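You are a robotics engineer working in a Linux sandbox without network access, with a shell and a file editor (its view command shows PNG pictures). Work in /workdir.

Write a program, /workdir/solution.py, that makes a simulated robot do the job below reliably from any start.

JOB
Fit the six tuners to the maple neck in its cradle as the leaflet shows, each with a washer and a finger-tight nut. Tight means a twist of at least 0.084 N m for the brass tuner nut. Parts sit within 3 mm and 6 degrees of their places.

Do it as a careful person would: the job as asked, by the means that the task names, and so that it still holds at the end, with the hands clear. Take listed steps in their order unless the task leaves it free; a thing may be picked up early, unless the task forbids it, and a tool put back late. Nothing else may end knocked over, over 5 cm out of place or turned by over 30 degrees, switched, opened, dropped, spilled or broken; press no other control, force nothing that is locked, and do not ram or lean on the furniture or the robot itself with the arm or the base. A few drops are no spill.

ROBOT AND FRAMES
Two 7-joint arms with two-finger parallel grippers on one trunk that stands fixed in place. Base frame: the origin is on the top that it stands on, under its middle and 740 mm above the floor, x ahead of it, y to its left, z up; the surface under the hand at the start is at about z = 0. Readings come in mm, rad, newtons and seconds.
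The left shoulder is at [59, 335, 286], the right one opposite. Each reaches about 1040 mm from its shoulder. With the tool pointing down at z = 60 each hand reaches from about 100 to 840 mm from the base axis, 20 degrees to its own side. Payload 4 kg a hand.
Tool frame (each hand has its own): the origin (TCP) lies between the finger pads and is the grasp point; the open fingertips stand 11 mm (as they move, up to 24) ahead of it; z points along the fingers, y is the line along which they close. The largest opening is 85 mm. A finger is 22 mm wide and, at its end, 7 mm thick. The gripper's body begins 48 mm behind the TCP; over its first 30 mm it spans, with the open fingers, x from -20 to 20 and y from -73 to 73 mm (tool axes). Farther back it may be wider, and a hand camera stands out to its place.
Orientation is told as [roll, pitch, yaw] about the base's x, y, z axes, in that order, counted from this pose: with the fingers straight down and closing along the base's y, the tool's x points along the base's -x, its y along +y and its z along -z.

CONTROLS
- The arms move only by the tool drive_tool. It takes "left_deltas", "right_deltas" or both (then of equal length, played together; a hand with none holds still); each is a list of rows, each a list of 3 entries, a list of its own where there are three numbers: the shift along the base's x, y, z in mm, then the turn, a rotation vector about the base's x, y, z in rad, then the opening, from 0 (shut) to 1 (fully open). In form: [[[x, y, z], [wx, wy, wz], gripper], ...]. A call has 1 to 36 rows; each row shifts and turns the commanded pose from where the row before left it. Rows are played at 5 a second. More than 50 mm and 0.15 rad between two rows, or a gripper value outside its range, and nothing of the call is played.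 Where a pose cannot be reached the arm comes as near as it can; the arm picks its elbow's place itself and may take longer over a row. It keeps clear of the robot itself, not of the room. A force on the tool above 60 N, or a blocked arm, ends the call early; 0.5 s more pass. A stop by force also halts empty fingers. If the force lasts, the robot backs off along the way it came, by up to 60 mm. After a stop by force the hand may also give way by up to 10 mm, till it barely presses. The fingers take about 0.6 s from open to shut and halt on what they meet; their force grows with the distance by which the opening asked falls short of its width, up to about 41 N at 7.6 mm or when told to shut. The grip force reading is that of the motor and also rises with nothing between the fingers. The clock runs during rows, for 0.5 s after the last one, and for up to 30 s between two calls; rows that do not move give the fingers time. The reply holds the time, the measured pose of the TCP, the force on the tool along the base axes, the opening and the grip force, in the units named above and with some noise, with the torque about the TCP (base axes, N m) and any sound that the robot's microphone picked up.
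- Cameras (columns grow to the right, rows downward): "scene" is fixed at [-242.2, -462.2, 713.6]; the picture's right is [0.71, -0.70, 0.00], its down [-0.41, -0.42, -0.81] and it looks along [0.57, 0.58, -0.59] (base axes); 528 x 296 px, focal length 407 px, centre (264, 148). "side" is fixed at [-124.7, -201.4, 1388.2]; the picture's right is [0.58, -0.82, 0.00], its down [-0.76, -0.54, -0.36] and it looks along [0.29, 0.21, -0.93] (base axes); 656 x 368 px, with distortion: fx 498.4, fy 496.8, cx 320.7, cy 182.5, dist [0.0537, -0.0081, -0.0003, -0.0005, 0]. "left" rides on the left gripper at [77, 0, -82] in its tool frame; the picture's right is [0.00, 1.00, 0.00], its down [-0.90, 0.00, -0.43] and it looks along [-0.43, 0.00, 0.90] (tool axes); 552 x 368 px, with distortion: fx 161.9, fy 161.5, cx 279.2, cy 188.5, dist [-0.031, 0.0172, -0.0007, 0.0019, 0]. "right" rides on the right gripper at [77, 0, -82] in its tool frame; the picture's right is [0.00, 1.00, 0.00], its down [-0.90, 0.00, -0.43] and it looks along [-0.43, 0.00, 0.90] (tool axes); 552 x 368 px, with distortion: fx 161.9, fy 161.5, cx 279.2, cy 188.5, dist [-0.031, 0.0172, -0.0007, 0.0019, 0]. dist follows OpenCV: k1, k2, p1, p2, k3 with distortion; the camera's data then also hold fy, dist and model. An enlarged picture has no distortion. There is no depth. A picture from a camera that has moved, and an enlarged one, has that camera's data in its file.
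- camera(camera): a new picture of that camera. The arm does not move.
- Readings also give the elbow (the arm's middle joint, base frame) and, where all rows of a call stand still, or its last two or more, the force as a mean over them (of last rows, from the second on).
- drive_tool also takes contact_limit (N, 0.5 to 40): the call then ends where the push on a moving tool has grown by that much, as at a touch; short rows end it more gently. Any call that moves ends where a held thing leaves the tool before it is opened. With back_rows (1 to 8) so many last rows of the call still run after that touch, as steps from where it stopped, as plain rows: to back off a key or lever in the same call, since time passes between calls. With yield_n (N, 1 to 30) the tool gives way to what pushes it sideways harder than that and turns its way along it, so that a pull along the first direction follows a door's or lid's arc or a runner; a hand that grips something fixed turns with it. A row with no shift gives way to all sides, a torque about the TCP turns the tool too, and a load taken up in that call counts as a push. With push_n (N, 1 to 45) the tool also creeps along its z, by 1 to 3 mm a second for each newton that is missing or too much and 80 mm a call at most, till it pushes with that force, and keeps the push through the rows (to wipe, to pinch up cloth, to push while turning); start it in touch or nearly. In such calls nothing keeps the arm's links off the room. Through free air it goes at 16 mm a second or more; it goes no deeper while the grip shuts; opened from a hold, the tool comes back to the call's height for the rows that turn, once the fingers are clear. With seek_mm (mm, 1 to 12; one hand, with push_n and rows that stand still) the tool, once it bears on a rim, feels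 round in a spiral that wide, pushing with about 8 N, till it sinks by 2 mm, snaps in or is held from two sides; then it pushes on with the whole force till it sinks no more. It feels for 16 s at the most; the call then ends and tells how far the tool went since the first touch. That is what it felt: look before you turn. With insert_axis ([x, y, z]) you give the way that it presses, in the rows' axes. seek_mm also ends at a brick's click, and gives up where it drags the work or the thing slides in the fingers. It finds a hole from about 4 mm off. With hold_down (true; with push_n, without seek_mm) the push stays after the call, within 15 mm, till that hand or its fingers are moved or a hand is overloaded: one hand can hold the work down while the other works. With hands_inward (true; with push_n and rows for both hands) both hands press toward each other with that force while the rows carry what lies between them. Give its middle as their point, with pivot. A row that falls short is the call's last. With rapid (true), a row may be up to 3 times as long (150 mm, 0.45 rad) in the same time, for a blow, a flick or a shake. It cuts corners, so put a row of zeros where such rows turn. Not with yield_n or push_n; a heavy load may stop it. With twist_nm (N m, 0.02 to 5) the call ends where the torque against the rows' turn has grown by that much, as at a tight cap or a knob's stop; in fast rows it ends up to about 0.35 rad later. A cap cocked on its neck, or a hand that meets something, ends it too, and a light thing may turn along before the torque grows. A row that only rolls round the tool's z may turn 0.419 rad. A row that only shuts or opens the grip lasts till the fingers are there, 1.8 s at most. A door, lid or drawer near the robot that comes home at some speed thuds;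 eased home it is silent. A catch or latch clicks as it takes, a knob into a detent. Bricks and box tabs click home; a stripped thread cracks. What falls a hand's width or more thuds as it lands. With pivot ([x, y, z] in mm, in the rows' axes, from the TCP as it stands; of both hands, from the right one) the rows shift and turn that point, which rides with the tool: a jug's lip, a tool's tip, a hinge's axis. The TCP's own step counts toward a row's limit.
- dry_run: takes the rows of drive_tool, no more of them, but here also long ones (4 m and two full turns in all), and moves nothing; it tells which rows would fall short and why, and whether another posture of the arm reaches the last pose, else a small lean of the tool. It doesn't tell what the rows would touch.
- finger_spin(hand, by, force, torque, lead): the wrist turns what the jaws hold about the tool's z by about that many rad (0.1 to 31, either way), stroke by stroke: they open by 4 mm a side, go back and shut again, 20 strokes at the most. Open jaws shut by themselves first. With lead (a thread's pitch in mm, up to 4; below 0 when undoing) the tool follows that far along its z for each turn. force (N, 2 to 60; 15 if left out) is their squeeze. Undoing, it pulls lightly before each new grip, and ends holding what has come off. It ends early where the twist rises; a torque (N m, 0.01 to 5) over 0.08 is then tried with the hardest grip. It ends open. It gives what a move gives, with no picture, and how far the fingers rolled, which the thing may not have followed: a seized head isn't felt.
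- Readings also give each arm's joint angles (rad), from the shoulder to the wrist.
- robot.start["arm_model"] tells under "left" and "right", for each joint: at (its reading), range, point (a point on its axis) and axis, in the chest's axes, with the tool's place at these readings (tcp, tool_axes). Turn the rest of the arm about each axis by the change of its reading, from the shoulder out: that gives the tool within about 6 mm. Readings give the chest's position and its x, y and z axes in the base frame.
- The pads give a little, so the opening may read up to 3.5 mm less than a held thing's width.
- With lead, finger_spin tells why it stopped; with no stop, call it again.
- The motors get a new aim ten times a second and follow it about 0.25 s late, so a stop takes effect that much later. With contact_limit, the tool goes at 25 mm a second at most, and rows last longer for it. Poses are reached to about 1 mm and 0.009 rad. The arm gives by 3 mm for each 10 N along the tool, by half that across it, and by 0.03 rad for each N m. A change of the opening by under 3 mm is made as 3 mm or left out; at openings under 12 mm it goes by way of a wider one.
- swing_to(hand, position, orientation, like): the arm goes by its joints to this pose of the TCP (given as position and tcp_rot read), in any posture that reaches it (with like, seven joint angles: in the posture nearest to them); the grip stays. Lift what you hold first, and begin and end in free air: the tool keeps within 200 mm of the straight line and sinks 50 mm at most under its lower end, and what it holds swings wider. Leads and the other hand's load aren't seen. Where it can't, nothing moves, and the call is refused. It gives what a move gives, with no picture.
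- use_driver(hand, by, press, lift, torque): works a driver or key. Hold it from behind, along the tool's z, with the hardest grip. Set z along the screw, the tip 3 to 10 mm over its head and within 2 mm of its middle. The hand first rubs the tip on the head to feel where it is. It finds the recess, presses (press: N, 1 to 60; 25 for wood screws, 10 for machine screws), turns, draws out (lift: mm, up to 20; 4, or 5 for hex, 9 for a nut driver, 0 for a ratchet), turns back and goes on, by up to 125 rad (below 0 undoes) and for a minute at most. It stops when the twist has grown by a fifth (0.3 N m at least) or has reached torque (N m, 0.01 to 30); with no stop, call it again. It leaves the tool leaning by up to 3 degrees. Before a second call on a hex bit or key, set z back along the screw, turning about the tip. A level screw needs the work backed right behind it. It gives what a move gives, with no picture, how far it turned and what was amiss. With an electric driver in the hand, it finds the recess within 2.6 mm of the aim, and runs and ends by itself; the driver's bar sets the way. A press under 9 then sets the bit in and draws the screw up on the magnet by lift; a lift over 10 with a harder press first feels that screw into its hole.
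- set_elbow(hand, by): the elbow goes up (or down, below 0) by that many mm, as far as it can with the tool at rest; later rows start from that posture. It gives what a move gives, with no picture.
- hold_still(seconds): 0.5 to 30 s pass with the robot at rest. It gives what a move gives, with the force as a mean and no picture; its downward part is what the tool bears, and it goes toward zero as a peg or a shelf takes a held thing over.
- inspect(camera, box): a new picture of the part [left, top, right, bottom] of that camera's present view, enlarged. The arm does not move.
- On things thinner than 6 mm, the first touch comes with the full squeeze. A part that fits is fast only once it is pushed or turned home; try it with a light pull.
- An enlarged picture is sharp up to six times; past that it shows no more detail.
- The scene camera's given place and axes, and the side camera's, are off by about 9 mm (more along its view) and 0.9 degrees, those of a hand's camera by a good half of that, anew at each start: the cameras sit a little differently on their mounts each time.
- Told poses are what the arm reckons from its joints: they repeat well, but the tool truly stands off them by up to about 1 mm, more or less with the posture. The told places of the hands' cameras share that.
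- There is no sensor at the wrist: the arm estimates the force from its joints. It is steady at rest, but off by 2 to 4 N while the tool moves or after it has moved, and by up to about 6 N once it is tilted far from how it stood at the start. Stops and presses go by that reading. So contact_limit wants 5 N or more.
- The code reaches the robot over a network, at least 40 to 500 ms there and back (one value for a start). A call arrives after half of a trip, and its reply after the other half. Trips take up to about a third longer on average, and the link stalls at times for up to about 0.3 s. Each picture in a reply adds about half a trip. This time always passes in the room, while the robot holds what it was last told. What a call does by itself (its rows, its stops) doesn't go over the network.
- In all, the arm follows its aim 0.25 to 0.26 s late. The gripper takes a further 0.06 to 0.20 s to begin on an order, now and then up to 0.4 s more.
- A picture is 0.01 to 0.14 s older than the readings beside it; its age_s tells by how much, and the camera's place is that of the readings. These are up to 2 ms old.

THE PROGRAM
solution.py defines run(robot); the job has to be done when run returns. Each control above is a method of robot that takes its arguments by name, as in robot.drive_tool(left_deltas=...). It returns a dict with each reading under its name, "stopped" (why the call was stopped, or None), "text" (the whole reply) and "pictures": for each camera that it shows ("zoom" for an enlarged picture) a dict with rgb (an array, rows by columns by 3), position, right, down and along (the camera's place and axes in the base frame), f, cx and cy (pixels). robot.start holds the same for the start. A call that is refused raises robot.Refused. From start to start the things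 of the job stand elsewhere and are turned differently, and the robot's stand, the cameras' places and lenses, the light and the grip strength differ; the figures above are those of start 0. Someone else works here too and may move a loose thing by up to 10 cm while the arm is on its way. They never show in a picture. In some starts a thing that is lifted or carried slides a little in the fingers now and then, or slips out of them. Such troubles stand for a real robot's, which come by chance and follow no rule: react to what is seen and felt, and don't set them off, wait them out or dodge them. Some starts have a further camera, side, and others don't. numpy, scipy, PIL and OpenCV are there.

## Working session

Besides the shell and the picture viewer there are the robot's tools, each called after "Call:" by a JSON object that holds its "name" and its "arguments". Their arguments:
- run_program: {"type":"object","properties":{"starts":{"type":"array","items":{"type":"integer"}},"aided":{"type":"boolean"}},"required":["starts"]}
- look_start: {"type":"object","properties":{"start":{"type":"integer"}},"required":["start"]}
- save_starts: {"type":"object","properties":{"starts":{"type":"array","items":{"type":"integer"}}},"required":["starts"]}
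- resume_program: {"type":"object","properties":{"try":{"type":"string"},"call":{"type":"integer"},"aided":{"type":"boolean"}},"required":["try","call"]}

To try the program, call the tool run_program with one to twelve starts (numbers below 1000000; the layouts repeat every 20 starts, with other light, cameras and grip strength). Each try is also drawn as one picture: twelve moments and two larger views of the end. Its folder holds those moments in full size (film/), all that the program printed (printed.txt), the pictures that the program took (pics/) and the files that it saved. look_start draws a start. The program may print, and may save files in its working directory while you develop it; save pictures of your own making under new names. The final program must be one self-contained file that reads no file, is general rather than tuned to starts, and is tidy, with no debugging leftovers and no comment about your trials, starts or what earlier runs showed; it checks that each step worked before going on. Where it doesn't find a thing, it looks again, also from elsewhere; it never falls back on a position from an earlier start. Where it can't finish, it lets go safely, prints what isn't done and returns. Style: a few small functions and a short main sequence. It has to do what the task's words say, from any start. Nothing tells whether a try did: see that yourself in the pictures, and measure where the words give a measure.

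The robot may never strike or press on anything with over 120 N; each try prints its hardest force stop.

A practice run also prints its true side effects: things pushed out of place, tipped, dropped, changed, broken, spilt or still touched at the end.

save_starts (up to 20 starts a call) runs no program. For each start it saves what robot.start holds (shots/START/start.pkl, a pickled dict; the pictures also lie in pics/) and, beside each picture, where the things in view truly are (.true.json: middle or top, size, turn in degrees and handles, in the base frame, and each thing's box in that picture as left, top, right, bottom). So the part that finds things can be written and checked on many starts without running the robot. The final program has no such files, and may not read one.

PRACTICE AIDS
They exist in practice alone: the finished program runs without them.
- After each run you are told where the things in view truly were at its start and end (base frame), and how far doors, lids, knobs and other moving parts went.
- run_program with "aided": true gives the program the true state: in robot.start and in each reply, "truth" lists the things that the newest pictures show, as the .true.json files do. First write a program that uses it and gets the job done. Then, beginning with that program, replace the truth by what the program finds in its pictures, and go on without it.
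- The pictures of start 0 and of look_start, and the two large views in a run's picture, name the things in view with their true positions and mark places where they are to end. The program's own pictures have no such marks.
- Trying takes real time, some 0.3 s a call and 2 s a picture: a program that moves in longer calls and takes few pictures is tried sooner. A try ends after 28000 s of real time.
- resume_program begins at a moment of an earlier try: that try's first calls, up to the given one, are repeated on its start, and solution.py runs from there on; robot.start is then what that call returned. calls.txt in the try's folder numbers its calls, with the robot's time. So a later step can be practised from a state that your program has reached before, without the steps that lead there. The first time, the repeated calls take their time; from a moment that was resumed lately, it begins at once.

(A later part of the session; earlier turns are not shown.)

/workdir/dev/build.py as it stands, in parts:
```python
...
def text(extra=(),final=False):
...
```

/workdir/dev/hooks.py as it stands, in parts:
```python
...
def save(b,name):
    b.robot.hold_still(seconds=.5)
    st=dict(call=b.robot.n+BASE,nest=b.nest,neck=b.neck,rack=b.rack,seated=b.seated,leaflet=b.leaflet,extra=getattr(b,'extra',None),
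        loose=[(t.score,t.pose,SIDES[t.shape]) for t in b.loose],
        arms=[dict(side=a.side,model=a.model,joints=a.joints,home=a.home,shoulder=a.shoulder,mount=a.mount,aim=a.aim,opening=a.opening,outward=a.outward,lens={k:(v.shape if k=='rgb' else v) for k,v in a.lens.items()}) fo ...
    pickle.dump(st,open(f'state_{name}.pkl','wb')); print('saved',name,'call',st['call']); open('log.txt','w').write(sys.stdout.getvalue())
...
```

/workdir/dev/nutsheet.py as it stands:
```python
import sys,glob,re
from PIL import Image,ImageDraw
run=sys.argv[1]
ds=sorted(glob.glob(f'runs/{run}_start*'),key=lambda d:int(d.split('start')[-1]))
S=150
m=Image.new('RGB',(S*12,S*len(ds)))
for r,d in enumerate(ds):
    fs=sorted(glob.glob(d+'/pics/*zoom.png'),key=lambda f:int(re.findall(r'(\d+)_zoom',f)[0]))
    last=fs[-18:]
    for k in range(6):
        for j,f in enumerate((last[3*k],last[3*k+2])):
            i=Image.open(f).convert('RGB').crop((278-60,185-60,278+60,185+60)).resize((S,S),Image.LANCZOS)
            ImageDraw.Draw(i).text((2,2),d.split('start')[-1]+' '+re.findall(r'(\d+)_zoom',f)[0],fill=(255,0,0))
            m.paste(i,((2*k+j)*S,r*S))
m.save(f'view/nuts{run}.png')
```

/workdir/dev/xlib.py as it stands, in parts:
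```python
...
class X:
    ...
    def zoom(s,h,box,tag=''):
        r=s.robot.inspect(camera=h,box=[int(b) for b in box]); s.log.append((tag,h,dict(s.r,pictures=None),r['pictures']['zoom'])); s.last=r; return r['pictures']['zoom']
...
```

Call:
{"name": "run_program", "arguments": {"starts": [126,127,128,129,130,131,132,133,134,135], "aided": false}}

```text
start 126: the program ran to its end; ended at 2104 s after 891 calls; force stops 0; side effects: none; picture: runs/057_start126/film.png
truly, at the start (base frame, mm): fretted maple neck middle [465.0, 113.0, 15.0], turned -89.0 degrees; bass side tuner middle [368.0, 307.0, 22.0], turned 76.0 degrees; tuner washer middle [336.0, 174.0, 21.0], turned -88.0 degrees; bass side tuner middle [460.0, 502.0, 22.0], turned -123.0 degrees; tuner washer middle [338.0, 134.0, 21.0], turned -88.0 degrees; bass side tuner middle [555.0, 465.0, 22.0], turned -18.0 degrees; tuner washer middle [339.0, 94.0, 21.0], turned -88.0 degrees; treble side tuner middle [30.0, 481.0, 22.0], turned -47.0 degrees; tuner washer middle [341.0, 54.0, 21.0], turned -88.0 degrees; treble side tuner middle [304.0, 502.0, 22.0], turned 91.0 degrees; tuner washer middle [342.0, 14.0, 21.0], turned -88.0 degrees; treble side tuner middle [122.0, 437.0, 22.0], turned -33.0 degrees; tuner washer middle [344.0, -26.0, 21.0], turned -88.0 degrees; brass tuner nut middle [378.0, 176.0, 23.0], turned -88.0 degrees; brass tuner nut middle [380.0, 136.0, 23.0], turned -88.0 degrees; brass tuner nut middle [381.0, 96.0, 23.0], turned -88.0 degrees
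truly, at the end (base frame, mm): fretted maple neck middle [256.0, 118.0, 40.0], turned -90.0 degrees; bass side tuner middle [296.0, 301.0, 36.0], turned -91.0 degrees; tuner washer middle [279.0, 305.0, 40.0], turned 48.0 degrees; bass side tuner middle [296.0, 343.0, 36.0], turned -92.0 degrees; tuner washer middle [279.0, 347.0, 40.0], turned 55.0 degrees; bass side tuner middle [296.0, 385.0, 36.0], turned -92.0 degrees; tuner washer middle [279.0, 389.0, 40.0], turned 46.0 degrees; treble side tuner middle [218.0, 302.0, 36.0], turned -92.0 degrees; tuner washer middle [235.0, 305.0, 40.0], turned 59.0 degrees; treble side tuner middle [218.0, 344.0, 36.0], turned -91.0 degrees; tuner washer middle [236.0, 347.0, 40.0], turned 74.0 degrees; treble side tuner middle [218.0, 385.0, 36.0], turned -92.0 degrees; tuner washer middle [235.0, 389.0, 40.0], turned 45.0 degrees; brass tuner nut middle [279.0, 305.0, 44.0], turned -19.0 degrees; brass tuner nut middle [279.0, 347.0, 44.0], turned -5.0 degrees; brass tuner nut middle [279.0, 389.0, 44.0], turned -20.0 degrees
Setback: a tuner does not go into its pocket.
All six tuners are fitted.

start 127: the program ran to its end; ended at 1619 s after 630 calls; force stops 0; side effects: none; picture: runs/057_start127/film.png
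truly, at the start (base frame, mm): fretted maple neck middle [471.0, -26.0, 15.0], turned -89.0 degrees; bass side tuner middle [376.0, 180.0, 22.0], turned 4.0 degrees; tuner washer middle [341.0, 61.0, 21.0], turned -90.0 degrees; bass side tuner middle [118.0, 232.0, 22.0], turned 117.0 degrees; tuner washer middle [340.0, 21.0, 21.0], turned -90.0 degrees; bass side tuner middle [430.0, 474.0, 22.0], turned 11.0 degrees; tuner washer middle [340.0, -19.0, 21.0], turned -90.0 degrees; treble side tuner middle [210.0, 396.0, 22.0], turned -174.0 degrees; tuner washer middle [340.0, -59.0, 21.0], turned -90.0 degrees; treble side tuner middle [386.0, 324.0, 22.0], turned 104.0 degrees; tuner washer middle [340.0, -99.0, 21.0], turned -90.0 degrees; treble side tuner middle [272.0, 510.0, 22.0], turned 0.0 degrees; tuner washer middle [340.0, -139.0, 21.0], turned -90.0 degrees; brass tuner nut middle [383.0, 61.0, 23.0], turned -90.0 degrees; brass tuner nut middle [382.0, 21.0, 23.0], turned -90.0 degrees; brass tuner nut middle [382.0, -19.0, 23.0], turned -90.0 degrees
truly, at the end (base frame, mm): fretted maple neck middle [257.0, 18.0, 40.0], turned -90.0 degrees; bass side tuner middle [296.0, 243.0, 36.0], turned -92.0 degrees; tuner washer middle [279.0, 205.0, 40.0], turned -91.0 degrees; bass side tuner middle [296.0, 201.0, 36.0], turned -92.0 degrees; tuner washer middle [279.0, 247.0, 40.0], turned -10.0 degrees; bass side tuner middle [296.0, 285.0, 36.0], turned -92.0 degrees; tuner washer middle [279.0, 289.0, 40.0], turned 7.0 degrees; treble side tuner middle [218.0, 244.0, 36.0], turned -92.0 degrees; tuner washer middle [235.0, 205.0, 40.0], turned 29.0 degrees; treble side tuner middle [218.0, 202.0, 36.0], turned -91.0 degrees; tuner washer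 middle [235.0, 247.0, 40.0], turned 49.0 degrees; treble side tuner middle [218.0, 286.0, 36.0], turned -91.0 degrees; tuner washer middle [235.0, 289.0, 40.0], turned 47.0 degrees; brass tuner nut middle [279.0, 205.0, 44.0], turned -128.0 degrees; brass tuner nut middle [279.0, 247.0, 44.0], turned -126.0 degrees; brass tuner nut middle [279.0, 289.0, 44.0], turned -22.0 degrees
All six tuners are fitted.

start 128: the program ran to its end; ended at 1575 s after 710 calls; force stops 0; side effects: none; picture: runs/057_start128/film.png
truly, at the start (base frame, mm): fretted maple neck middle [424.0, 68.0, 15.0], turned -90.0 degrees; bass side tuner middle [460.0, 490.0, 22.0], turned 12.0 degrees; tuner washer middle [305.0, 126.0, 21.0], turned -92.0 degrees; bass side tuner middle [188.0, 550.0, 22.0], turned 75.0 degrees; tuner washer middle [304.0, 86.0, 21.0], turned -92.0 degrees; bass side tuner middle [273.0, 521.0, 22.0], turned 19.0 degrees; tuner washer middle [303.0, 46.0, 21.0], turned -92.0 degrees; treble side tuner middle [326.0, 271.0, 22.0], turned -42.0 degrees; tuner washer middle [301.0, 6.0, 21.0], turned -92.0 degrees; treble side tuner middle [104.0, 197.0, 22.0], turned -146.0 degrees; tuner washer middle [300.0, -34.0, 21.0], turned -92.0 degrees; treble side tuner middle [228.0, 439.0, 22.0], turned -47.0 degrees; tuner washer middle [299.0, -74.0, 21.0], turned -92.0 degrees; brass tuner nut middle [347.0, 125.0, 23.0], turned -92.0 degrees; brass tuner nut middle [346.0, 85.0, 23.0], turned -92.0 degrees; brass tuner nut middle [344.0, 45.0, 23.0], turned -92.0 degrees
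truly, at the end (base frame, mm): fretted maple neck middle [208.0, 67.0, 40.0], turned -90.0 degrees; bass side tuner middle [246.0, 335.0, 36.0], turned -92.0 degrees; tuner washer middle [229.0, 255.0, 40.0], turned 34.0 degrees; bass side tuner middle [246.0, 293.0, 36.0], turned -93.0 degrees; tuner washer middle [229.0, 297.0, 40.0], turned -96.0 degrees; bass side tuner middle [246.0, 251.0, 36.0], turned -92.0 degrees; tuner washer middle [229.0, 339.0, 40.0], turned -89.0 degrees; treble side tuner middle [167.0, 252.0, 36.0], turned -92.0 degrees; tuner washer middle [185.0, 255.0, 40.0], turned -94.0 degrees; treble side tuner middle [168.0, 294.0, 36.0], turned -91.0 degrees; tuner washer middle [185.0, 297.0, 40.0], turned -88.0 degrees; treble side tuner middle [167.0, 336.0, 36.0], turned -92.0 degrees; tuner washer middle [185.0, 339.0, 40.0], turned -90.0 degrees; brass tuner nut middle [229.0, 255.0, 44.0], turned -14.0 degrees; brass tuner nut middle [229.0, 297.0, 44.0], turned 61.0 degrees; brass tuner nut middle [229.0, 339.0, 44.0], turned -133.0 degrees
All six tuners are fitted.

start 129: the program ran to its end; ended at 1468 s after 679 calls; force stops 0; side effects: none; picture: runs/057_start129/film.png
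truly, at the start (base frame, mm): fretted maple neck middle [434.0, 30.0, 15.0], turned -90.0 degrees; bass side tuner middle [194.0, 432.0, 22.0], turned 85.0 degrees; tuner washer middle [314.0, 102.0, 21.0], turned -91.0 degrees; bass side tuner middle [301.0, 601.0, 22.0], turned -74.0 degrees; tuner washer middle [313.0, 62.0, 21.0], turned -91.0 degrees; bass side tuner middle [248.0, 503.0, 22.0], turned -125.0 degrees; tuner washer middle [313.0, 22.0, 21.0], turned -91.0 degrees; treble side tuner middle [334.0, 358.0, 22.0], turned -39.0 degrees; tuner washer middle [312.0, -18.0, 21.0], turned -91.0 degrees; treble side tuner middle [129.0, 224.0, 22.0], turned -10.0 degrees; tuner washer middle [312.0, -58.0, 21.0], turned -91.0 degrees; treble side tuner middle [396.0, 448.0, 22.0], turned 117.0 degrees; tuner washer middle [311.0, -98.0, 21.0], turned -91.0 degrees; brass tuner nut middle [356.0, 101.0, 23.0], turned -91.0 degrees; brass tuner nut middle [355.0, 61.0, 23.0], turned -91.0 degrees; brass tuner nut middle [355.0, 21.0, 23.0], turned -91.0 degrees
truly, at the end (base frame, mm): fretted maple neck middle [208.0, 68.0, 40.0], turned -90.0 degrees; bass side tuner middle [246.0, 251.0, 36.0], turned -92.0 degrees; tuner washer middle [229.0, 256.0, 40.0], turned 21.0 degrees; bass side tuner middle [246.0, 335.0, 36.0], turned -91.0 degrees; tuner washer middle [228.0, 297.0, 40.0], turned -98.0 degrees; bass side tuner middle [246.0, 293.0, 36.0], turned -93.0 degrees; tuner washer middle [229.0, 339.0, 40.0], turned 178.0 degrees; treble side tuner middle [168.0, 294.0, 36.0], turned -92.0 degrees; tuner washer middle [185.0, 255.0, 40.0], turned -118.0 degrees; treble side tuner middle [168.0, 252.0, 36.0], turned -92.0 degrees; tuner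 washer middle [185.0, 297.0, 40.0], turned -103.0 degrees; treble side tuner middle [167.0, 336.0, 36.0], turned -90.0 degrees; tuner washer middle [185.0, 339.0, 40.0], turned -94.0 degrees; brass tuner nut middle [229.0, 255.0, 44.0], turned -22.0 degrees; brass tuner nut middle [229.0, 297.0, 44.0], turned 60.0 degrees; brass tuner nut middle [229.0, 339.0, 44.0], turned -135.0 degrees
All six tuners are fitted.

start 130: the program ran to its end; ended at 1496 s after 793 calls; force stops 0; side effects: none; picture: runs/057_start130/film.png
truly, at the start (base frame, mm): fretted maple neck middle [371.0, 343.0, 15.0], turned -88.0 degrees; bass side tuner middle [281.0, 560.0, 22.0], turned 178.0 degrees; tuner washer middle [240.0, 473.0, 21.0], turned -91.0 degrees; bass side tuner middle [53.0, 893.0, 22.0], turned -139.0 degrees; tuner washer middle [240.0, 433.0, 21.0], turned -91.0 degrees; bass side tuner middle [9.0, 503.0, 22.0], turned 146.0 degrees; tuner washer middle [239.0, 393.0, 21.0], turned -91.0 degrees; treble side tuner middle [200.0, 763.0, 22.0], turned -113.0 degrees; tuner washer middle [239.0, 353.0, 21.0], turned -91.0 degrees; treble side tuner middle [26.0, 801.0, 22.0], turned 68.0 degrees; tuner washer middle [238.0, 313.0, 21.0], turned -91.0 degrees; treble side tuner middle [282.0, 873.0, 22.0], turned 11.0 degrees; tuner washer middle [238.0, 273.0, 21.0], turned -91.0 degrees; brass tuner nut middle [282.0, 472.0, 23.0], turned -91.0 degrees; brass tuner nut middle [282.0, 432.0, 23.0], turned -91.0 degrees; brass tuner nut middle [281.0, 392.0, 23.0], turned -91.0 degrees
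truly, at the end (base frame, mm): fretted maple neck middle [156.0, 368.0, 40.0], turned -90.0 degrees; bass side tuner middle [196.0, 551.0, 36.0], turned -92.0 degrees; tuner washer middle [179.0, 555.0, 40.0], turned -75.0 degrees; bass side tuner middle [196.0, 635.0, 36.0], turned -92.0 degrees; tuner washer middle [179.0, 597.0, 40.0], turned -98.0 degrees; bass side tuner middle [196.0, 593.0, 36.0], turned -93.0 degrees; tuner washer middle [179.0, 639.0, 40.0], turned -97.0 degrees; treble side tuner middle [118.0, 594.0, 36.0], turned -92.0 degrees; tuner washer middle [135.0, 555.0, 40.0], turned -94.0 degrees; treble side tuner middle [118.0, 636.0, 36.0], turned -91.0 degrees; tuner washer middle [135.0, 597.0, 40.0], turned -95.0 degrees; treble side tuner middle [118.0, 552.0, 36.0], turned -92.0 degrees; tuner washer middle [135.0, 639.0, 40.0], turned -90.0 degrees; brass tuner nut middle [179.0, 555.0, 44.0], turned -149.0 degrees; brass tuner nut middle [179.0, 597.0, 44.0], turned -150.0 degrees; brass tuner nut middle [179.0, 639.0, 44.0], turned -147.0 degrees
Setback: a part slipped out of the fingers.
Setback: a nut does not go over its post.
All six tuners are fitted.

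start 131: the program ran to its end; ended at 2157 s after 848 calls; force stops 0; side effects: none; picture: runs/057_start131/film.png
truly, at the start (base frame, mm): fretted maple neck middle [429.0, -26.0, 15.0], turned -90.0 degrees; bass side tuner middle [63.0, 219.0, 22.0], turned 158.0 degrees; tuner washer middle [304.0, 31.0, 21.0], turned -94.0 degrees; bass side tuner middle [316.0, 277.0, 22.0], turned -14.0 degrees; tuner washer middle [301.0, -9.0, 21.0], turned -94.0 degrees; bass side tuner middle [34.0, 444.0, 22.0], turned 173.0 degrees; tuner washer middle [298.0, -48.0, 21.0], turned -94.0 degrees; treble side tuner middle [317.0, 121.0, 22.0], turned -137.0 degrees; tuner washer middle [296.0, -88.0, 21.0], turned -94.0 degrees; treble side tuner middle [156.0, 459.0, 22.0], turned -122.0 degrees; tuner washer middle [293.0, -128.0, 21.0], turned -94.0 degrees; treble side tuner middle [296.0, 365.0, 22.0], turned 6.0 degrees; tuner washer middle [290.0, -168.0, 21.0], turned -94.0 degrees; brass tuner nut middle [346.0, 29.0, 23.0], turned -94.0 degrees; brass tuner nut middle [343.0, -11.0, 23.0], turned -94.0 degrees; brass tuner nut middle [340.0, -51.0, 23.0], turned -94.0 degrees
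truly, at the end (base frame, mm): fretted maple neck middle [207.0, -32.0, 40.0], turned -90.0 degrees; bass side tuner middle [246.0, 193.0, 36.0], turned -92.0 degrees; tuner washer middle [230.0, 155.0, 40.0], turned -68.0 degrees; bass side tuner middle [247.0, 152.0, 36.0], turned -90.0 degrees; tuner washer middle [229.0, 197.0, 40.0], turned 40.0 degrees; bass side tuner middle [246.0, 235.0, 36.0], turned -91.0 degrees; tuner washer middle [228.0, 239.0, 40.0], turned -134.0 degrees; treble side tuner middle [167.0, 151.0, 36.0], turned -91.0 degrees; tuner washer middle [185.0, 155.0, 40.0], turned 10.0 degrees; treble side tuner middle [168.0, 236.0, 36.0], turned -92.0 degrees; tuner washer middle [185.0, 197.0, 40.0], turned 28.0 degrees; treble side tuner middle [168.0, 193.0, 36.0], turned -91.0 degrees; tuner washer middle [186.0, 239.0, 40.0], turned -53.0 degrees; brass tuner nut middle [229.0, 156.0, 44.0], turned -144.0 degrees; brass tuner nut middle [229.0, 197.0, 44.0], turned -41.0 degrees; brass tuner nut middle [229.0, 239.0, 44.0], turned 171.0 degrees
Setback: a part slipped out of the fingers.
Setback: a tuner is not where it was.
Setback: a part slipped out of the fingers.
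Setback: a part slipped out of the fingers.
Setback: a part slipped out of the fingers.
All six tuners are fitted.

start 132: the program ran to its end; ended at 1637 s after 676 calls; force stops 0; side effects: none; picture: runs/057_start132/film.png
truly, at the start (base frame, mm): fretted maple neck middle [433.0, 85.0, 15.0], turned -90.0 degrees; bass side tuner middle [285.0, 435.0, 22.0], turned 142.0 degrees; tuner washer middle [300.0, 88.0, 21.0], turned -86.0 degrees; bass side tuner middle [111.0, 475.0, 22.0], turned 72.0 degrees; tuner washer middle [302.0, 48.0, 21.0], turned -86.0 degrees; bass side tuner middle [431.0, 451.0, 22.0], turned 119.0 degrees; tuner washer middle [305.0, 8.0, 21.0], turned -86.0 degrees; treble side tuner middle [354.0, 262.0, 22.0], turned -162.0 degrees; tuner washer middle [308.0, -32.0, 21.0], turned -86.0 degrees; treble side tuner middle [213.0, 520.0, 22.0], turned -47.0 degrees; tuner washer middle [311.0, -72.0, 21.0], turned -86.0 degrees; treble side tuner middle [121.0, 597.0, 22.0], turned -163.0 degrees; tuner washer middle [314.0, -112.0, 21.0], turned -86.0 degrees; brass tuner nut middle [341.0, 91.0, 23.0], turned -86.0 degrees; brass tuner nut middle [344.0, 51.0, 23.0], turned -86.0 degrees; brass tuner nut middle [347.0, 11.0, 23.0], turned -86.0 degrees
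truly, at the end (base frame, mm): fretted maple neck middle [207.0, 68.0, 40.0], turned -90.0 degrees; bass side tuner middle [246.0, 251.0, 36.0], turned -93.0 degrees; tuner washer middle [229.0, 255.0, 40.0], turned 25.0 degrees; bass side tuner middle [246.0, 293.0, 36.0], turned -93.0 degrees; tuner washer middle [229.0, 298.0, 40.0], turned -98.0 degrees; bass side tuner middle [246.0, 335.0, 36.0], turned -90.0 degrees; tuner washer middle [229.0, 339.0, 40.0], turned -96.0 degrees; treble side tuner middle [168.0, 251.0, 36.0], turned -90.0 degrees; tuner washer middle [185.0, 255.0, 40.0], turned -106.0 degrees; treble side tuner middle [168.0, 335.0, 36.0], turned -91.0 degrees; tuner washer middle [185.0, 297.0, 40.0], turned -99.0 degrees; treble side tuner middle [168.0, 293.0, 36.0], turned -90.0 degrees; tuner washer middle [185.0, 339.0, 40.0], turned -92.0 degrees; brass tuner nut middle [229.0, 255.0, 44.0], turned 1.0 degrees; brass tuner nut middle [229.0, 297.0, 44.0], turned 75.0 degrees; brass tuner nut middle [229.0, 339.0, 44.0], turned -115.0 degrees
All six tuners are fitted.

start 133: the program ran to its end; ended at 1674 s after 791 calls; force stops 0; side effects: none; picture: runs/057_start133/film.png
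truly, at the start (base frame, mm): fretted maple neck middle [370.0, 331.0, 15.0], turned -91.0 degrees; bass side tuner middle [441.0, 753.0, 22.0], turned 49.0 degrees; tuner washer middle [243.0, 400.0, 21.0], turned -89.0 degrees; bass side tuner middle [116.0, 914.0, 22.0], turned 64.0 degrees; tuner washer middle [244.0, 360.0, 21.0], turned -89.0 degrees; bass side tuner middle [278.0, 908.0, 22.0], turned 157.0 degrees; tuner washer middle [245.0, 320.0, 21.0], turned -89.0 degrees; treble side tuner middle [4.0, 731.0, 22.0], turned 143.0 degrees; tuner washer middle [246.0, 280.0, 21.0], turned -89.0 degrees; treble side tuner middle [270.0, 630.0, 22.0], turned -72.0 degrees; tuner washer middle [247.0, 240.0, 21.0], turned -89.0 degrees; treble side tuner middle [256.0, 696.0, 22.0], turned 172.0 degrees; tuner washer middle [248.0, 200.0, 21.0], turned -89.0 degrees; brass tuner nut middle [285.0, 401.0, 23.0], turned -89.0 degrees; brass tuner nut middle [286.0, 361.0, 23.0], turned -89.0 degrees; brass tuner nut middle [287.0, 321.0, 23.0], turned -89.0 degrees
truly, at the end (base frame, mm): fretted maple neck middle [157.0, 368.0, 40.0], turned -90.0 degrees; bass side tuner middle [196.0, 593.0, 36.0], turned -92.0 degrees; tuner washer middle [179.0, 555.0, 40.0], turned -49.0 degrees; bass side tuner middle [196.0, 551.0, 36.0], turned -92.0 degrees; tuner washer middle [179.0, 597.0, 40.0], turned -130.0 degrees; bass side tuner middle [196.0, 635.0, 36.0], turned -93.0 degrees; tuner washer middle [179.0, 639.0, 40.0], turned -90.0 degrees; treble side tuner middle [117.0, 636.0, 36.0], turned -92.0 degrees; tuner washer middle [135.0, 555.0, 40.0], turned -83.0 degrees; treble side tuner middle [117.0, 552.0, 36.0], turned -92.0 degrees; tuner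 washer middle [135.0, 597.0, 40.0], turned -78.0 degrees; treble side tuner middle [117.0, 594.0, 36.0], turned -91.0 degrees; tuner washer middle [135.0, 639.0, 40.0], turned -84.0 degrees; brass tuner nut middle [179.0, 555.0, 44.0], turned -129.0 degrees; brass tuner nut middle [179.0, 597.0, 44.0], turned -129.0 degrees; brass tuner nut middle [179.0, 639.0, 44.0], turned -129.0 degrees
Setback: a part slipped out of the fingers.
Setback: a part slipped out of the fingers.
Setback: a part slipped out of the fingers.
All six tuners are fitted.

start 134: the program ran to its end; ended at 1379 s after 658 calls; force stops 0; side effects: none; picture: runs/057_start134/film.png
truly, at the start (base frame, mm): fretted maple neck middle [379.0, 406.0, 15.0], turned -91.0 degrees; bass side tuner middle [273.0, 829.0, 22.0], turned 107.0 degrees; tuner washer middle [252.0, 420.0, 21.0], turned -91.0 degrees; bass side tuner middle [108.0, 798.0, 22.0], turned 109.0 degrees; tuner washer middle [251.0, 380.0, 21.0], turned -91.0 degrees; bass side tuner middle [267.0, 547.0, 22.0], turned -160.0 degrees; tuner washer middle [251.0, 340.0, 21.0], turned -91.0 degrees; treble side tuner middle [277.0, 923.0, 22.0], turned 127.0 degrees; tuner washer middle [250.0, 300.0, 21.0], turned -91.0 degrees; treble side tuner middle [-21.0, 531.0, 22.0], turned -114.0 degrees; tuner washer middle [249.0, 260.0, 21.0], turned -91.0 degrees; treble side tuner middle [-44.0, 450.0, 22.0], turned -72.0 degrees; tuner washer middle [248.0, 220.0, 21.0], turned -91.0 degrees; brass tuner nut middle [294.0, 419.0, 23.0], turned -91.0 degrees; brass tuner nut middle [293.0, 379.0, 23.0], turned -91.0 degrees; brass tuner nut middle [293.0, 339.0, 23.0], turned -91.0 degrees
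truly, at the end (base frame, mm): fretted maple neck middle [157.0, 368.0, 40.0], turned -90.0 degrees; bass side tuner middle [196.0, 635.0, 36.0], turned -93.0 degrees; tuner washer middle [179.0, 555.0, 40.0], turned -84.0 degrees; bass side tuner middle [196.0, 593.0, 36.0], turned -93.0 degrees; tuner washer middle [180.0, 597.0, 40.0], turned -98.0 degrees; bass side tuner middle [196.0, 551.0, 36.0], turned -92.0 degrees; tuner washer middle [179.0, 639.0, 40.0], turned -93.0 degrees; treble side tuner middle [118.0, 636.0, 36.0], turned -93.0 degrees; tuner washer middle [135.0, 555.0, 40.0], turned -111.0 degrees; treble side tuner middle [117.0, 594.0, 36.0], turned -92.0 degrees; tuner washer middle [135.0, 597.0, 40.0], turned -94.0 degrees; treble side tuner middle [118.0, 552.0, 36.0], turned -93.0 degrees; tuner washer middle [135.0, 639.0, 40.0], turned -87.0 degrees; brass tuner nut middle [179.0, 555.0, 44.0], turned -127.0 degrees; brass tuner nut middle [179.0, 597.0, 44.0], turned -128.0 degrees; brass tuner nut middle [179.0, 639.0, 44.0], turned -127.0 degrees
All six tuners are fitted.

start 135: the program ran to its end; ended at 1667 s after 782 calls; force stops 0; side effects: none; picture: runs/057_start135/film.png
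truly, at the start (base frame, mm): fretted maple neck middle [481.0, 158.0, 15.0], turned -89.0 degrees; bass side tuner middle [370.0, 295.0, 22.0], turned 167.0 degrees; tuner washer middle [362.0, 144.0, 21.0], turned -97.0 degrees; bass side tuner middle [123.0, 143.0, 22.0], turned 152.0 degrees; tuner washer middle [357.0, 104.0, 21.0], turned -97.0 degrees; bass side tuner middle [172.0, 365.0, 22.0], turned -55.0 degrees; tuner washer middle [352.0, 65.0, 21.0], turned -97.0 degrees; treble side tuner middle [345.0, 370.0, 22.0], turned 14.0 degrees; tuner washer middle [347.0, 25.0, 21.0], turned -97.0 degrees; treble side tuner middle [270.0, 559.0, 22.0], turned 124.0 degrees; tuner washer middle [343.0, -15.0, 21.0], turned -97.0 degrees; treble side tuner middle [390.0, 667.0, 22.0], turned 87.0 degrees; tuner washer middle [338.0, -54.0, 21.0], turned -97.0 degrees; brass tuner nut middle [404.0, 139.0, 23.0], turned -97.0 degrees; brass tuner nut middle [399.0, 99.0, 23.0], turned -97.0 degrees; brass tuner nut middle [394.0, 60.0, 23.0], turned -97.0 degrees
truly, at the end (base frame, mm): fretted maple neck middle [257.0, 118.0, 40.0], turned -90.0 degrees; bass side tuner middle [296.0, 343.0, 36.0], turned -91.0 degrees; tuner washer middle [279.0, 305.0, 40.0], turned 48.0 degrees; bass side tuner middle [296.0, 386.0, 36.0], turned -90.0 degrees; tuner washer middle [279.0, 347.0, 40.0], turned 40.0 degrees; bass side tuner middle [296.0, 301.0, 36.0], turned -91.0 degrees; tuner washer middle [279.0, 390.0, 40.0], turned 41.0 degrees; treble side tuner middle [217.0, 386.0, 36.0], turned -92.0 degrees; tuner washer middle [234.0, 305.0, 40.0], turned 60.0 degrees; treble side tuner middle [217.0, 344.0, 36.0], turned -90.0 degrees; tuner washer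 middle [234.0, 347.0, 40.0], turned 110.0 degrees; treble side tuner middle [217.0, 302.0, 36.0], turned -92.0 degrees; tuner washer middle [234.0, 389.0, 40.0], turned 78.0 degrees; brass tuner nut middle [279.0, 305.0, 44.0], turned -6.0 degrees; brass tuner nut middle [279.0, 347.0, 44.0], turned 9.0 degrees; brass tuner nut middle [278.0, 390.0, 44.0], turned -5.0 degrees
Setback: a tuner is not where it was.
All six tuners are fitted.
```

```bash
cd /workdir && md5sum solution.py final_057.py runs/057_start135/solution.py && python3 dev/nutsheet.py 057 && for s in 126 127 128 129 130 131 132 133 134 135; do echo "$s: $(tr '\n' '|' < runs/057_start$s/printed.txt | cut -c1-260)"; done; head -5 runs/057_start126/calls.txt | cut -c1-160; awk '{print $4}' runs/057_start1*/calls.txt | sort | uniq -c; grep -h -v "s drive_tool$\|s inspect$\|s dry_run$\|s swing_to$" runs/057_start1*/calls.txt | cut -c1-140 | head
```

```text
0bf76f2bb897eaa2fd38b3f6a9e23d77  solution.py
0bf76f2bb897eaa2fd38b3f6a9e23d77  final_057.py
0bf76f2bb897eaa2fd38b3f6a9e23d77  runs/057_start135/solution.py
126: Setback: a tuner does not go into its pocket.|All six tuners are fitted.|
127: All six tuners are fitted.|
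128: All six tuners are fitted.|
129: All six tuners are fitted.|
130: Setback: a part slipped out of the fingers.|Setback: a nut does not go over its post.|All six tuners are fitted.|
131: Setback: a part slipped out of the fingers.|Setback: a tuner is not where it was.|Setback: a part slipped out of the fingers.|Setback: a part slipped out of the fingers.|Setback: a part slipped out of the fingers.|All six tuners are fitted.|
132: All six tuners are fitted.|
133: Setback: a part slipped out of the fingers.|Setback: a part slipped out of the fingers.|Setback: a part slipped out of the fingers.|All six tuners are fitted.|
134: All six tuners are fitted.|
135: Setback: a tuner is not where it was.|All six tuners are fitted.|
1 7.4 s drive_tool
2 8.4 s drive_tool
3 9.5 s drive_tool
4 9.9 s inspect
5 18.4 s drive_tool
   5803 drive_tool
    283 dry_run
   1295 inspect
     77 swing_to
```

View /workdir/view/nuts057.png

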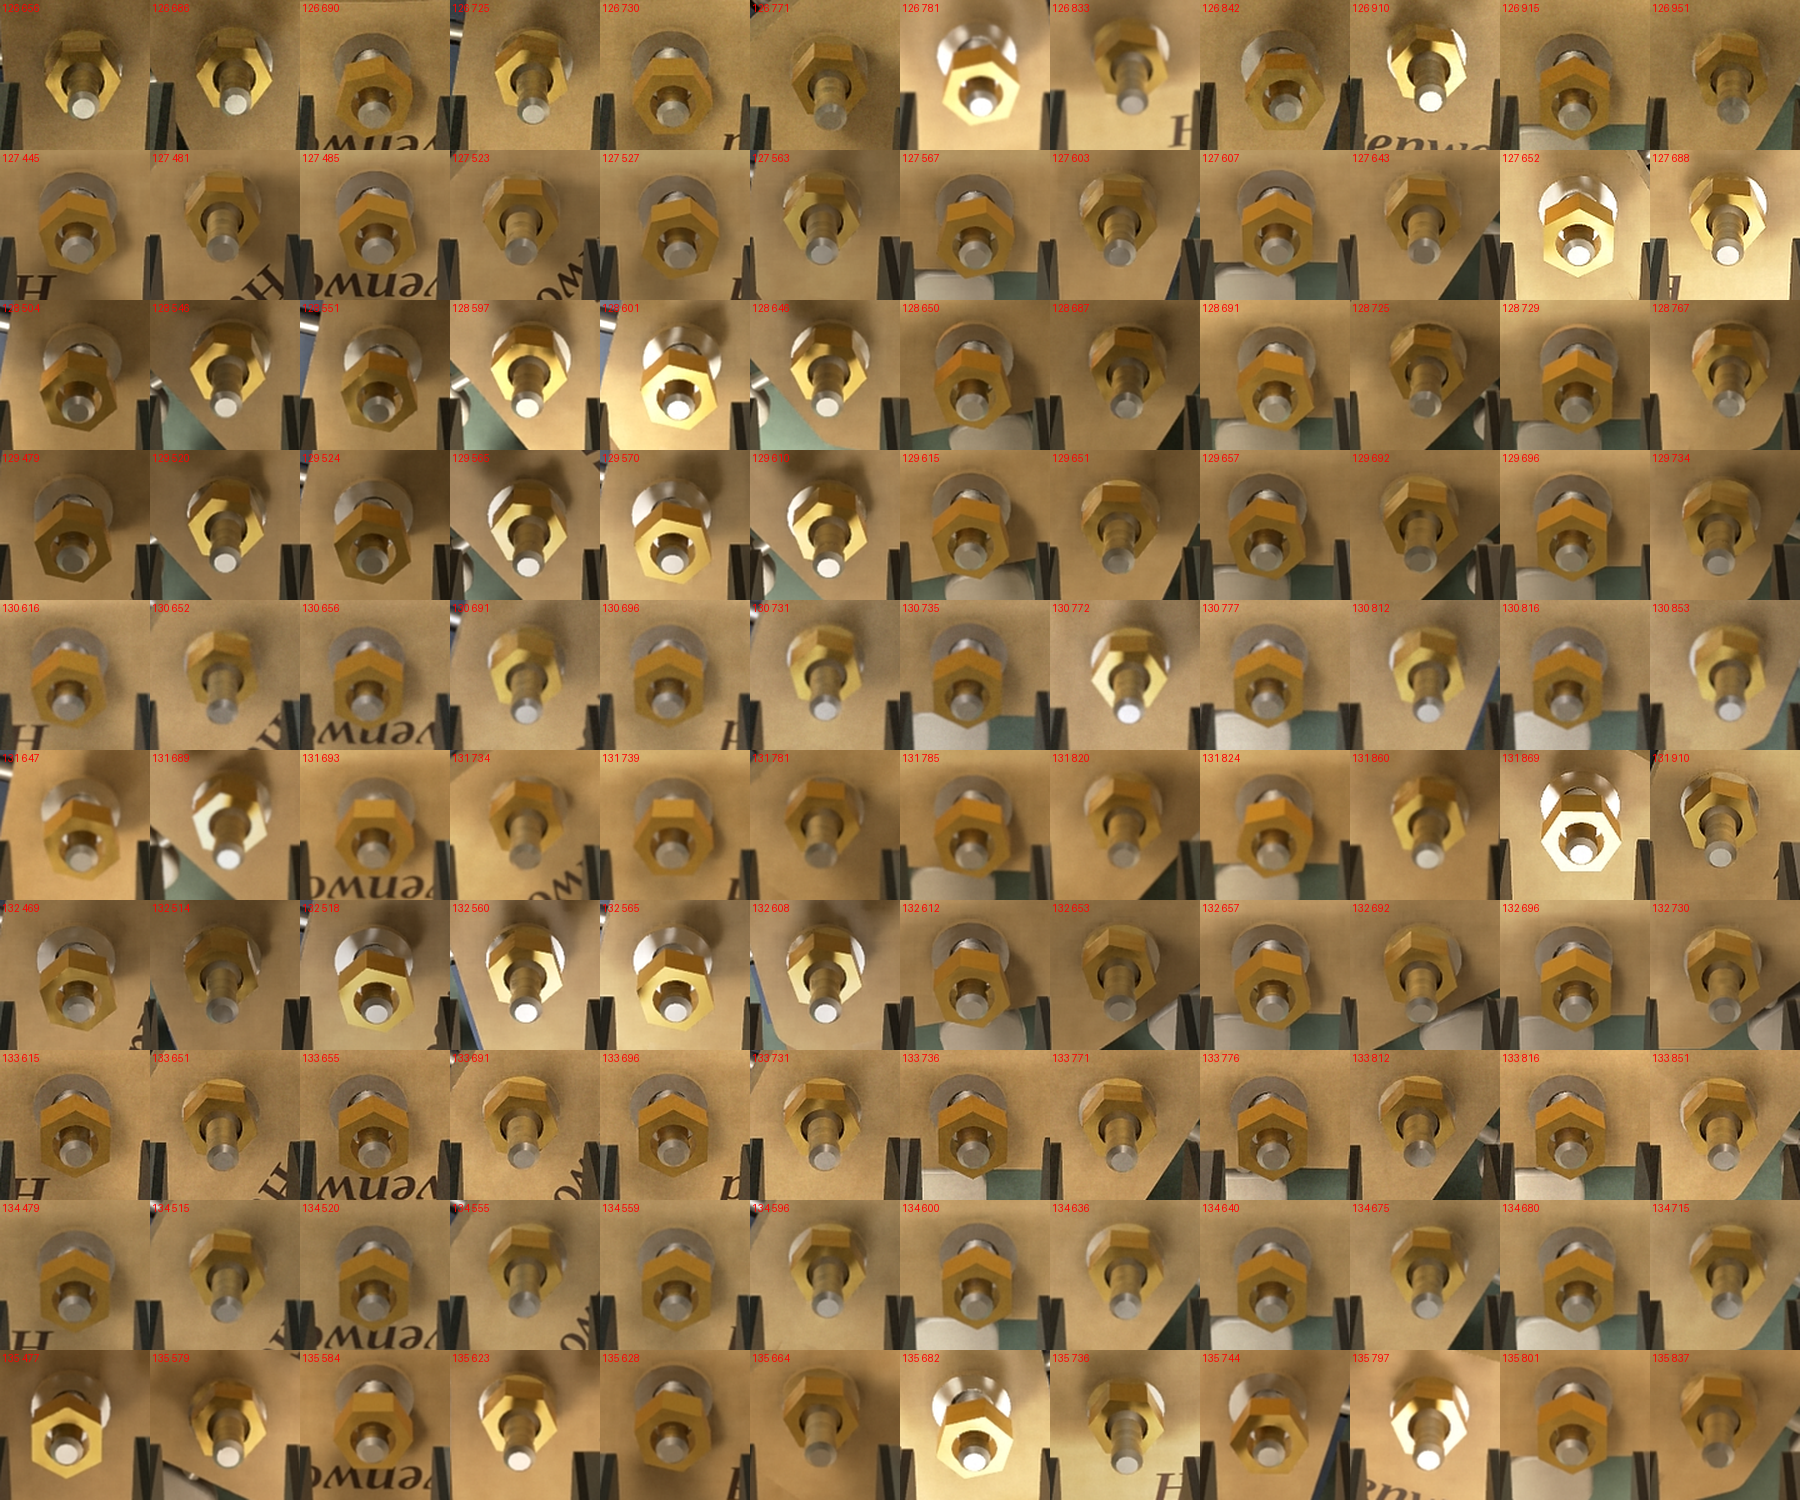

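```bash
cd /workdir; python3 - <<'E'
from PIL import Image,ImageDraw
import glob,re
def sheet(s,a,b,name,cols=8):
    fs=sorted(glob.glob(f'runs/057_start{s}/pics/*zoom.png'),key=lambda f:int(re.findall(r'(\d+)_zoom',f)[0]))
    fs=fs[a:b];W,H=230,155
    m=Image.new('RGB',(W*cols,H*((len(fs)+cols-1)//cols)))
    for k,f in enumerate(fs):
        i=Image.open(f).convert('RGB').resize((W,H),Image.LANCZOS)
        ImageDraw.Draw(i).text((2,2),re.findall(r'(\d+)_zoom',f)[0],fill=(255,0,0));m.paste(i,((k%cols)*W,(k//cols)*H))
    m.save(name)
sheet(126,20,68,'view/s126.png')
sheet(130,-66,-18,'view/s130.png')
E
```

```text
(no output)
```

View /workdir/view/s126.png

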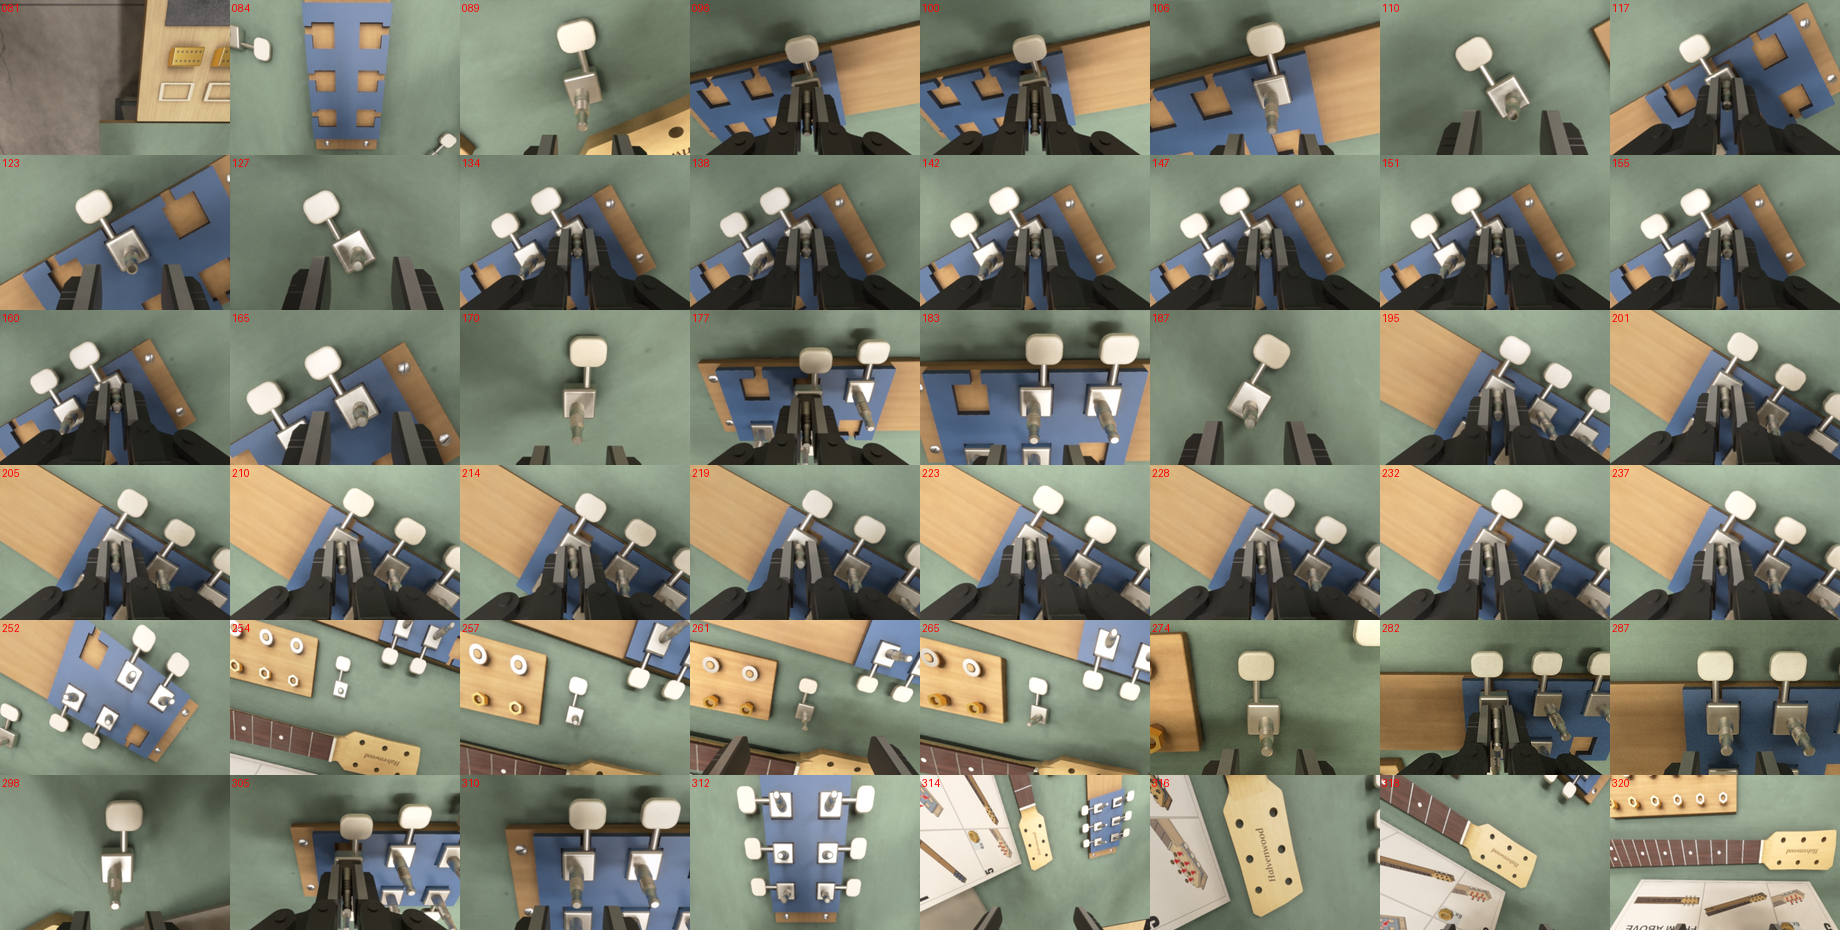

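View /workdir/view/s130.png

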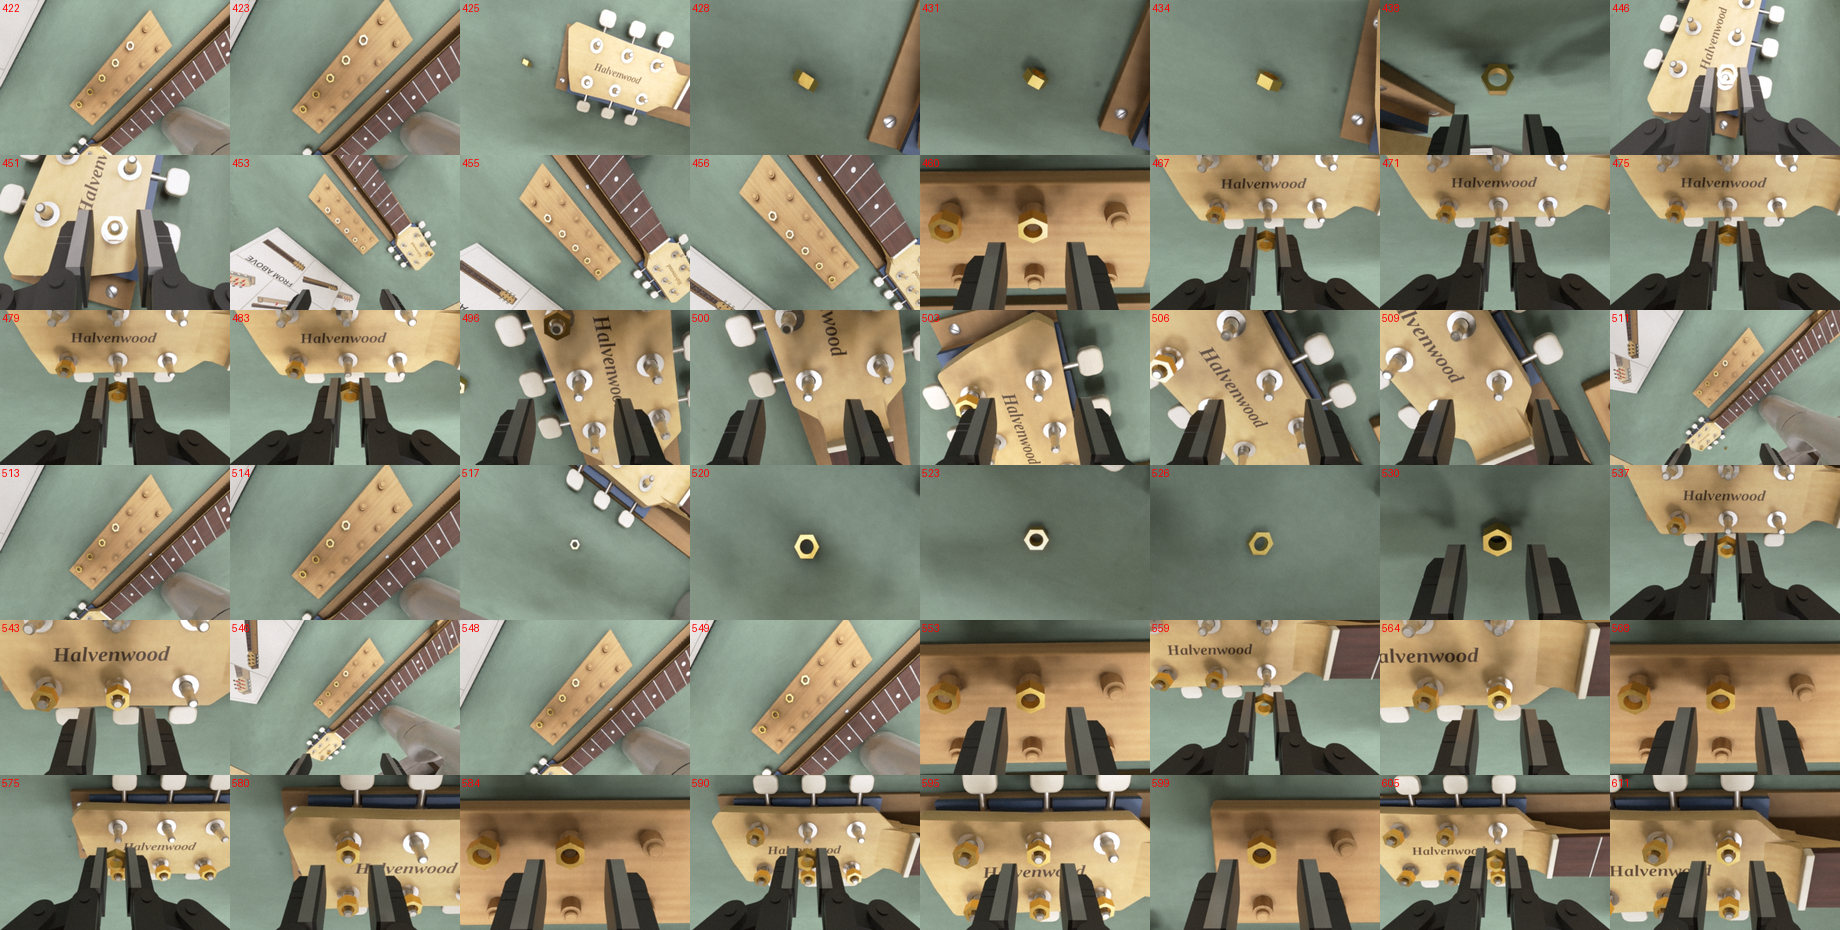

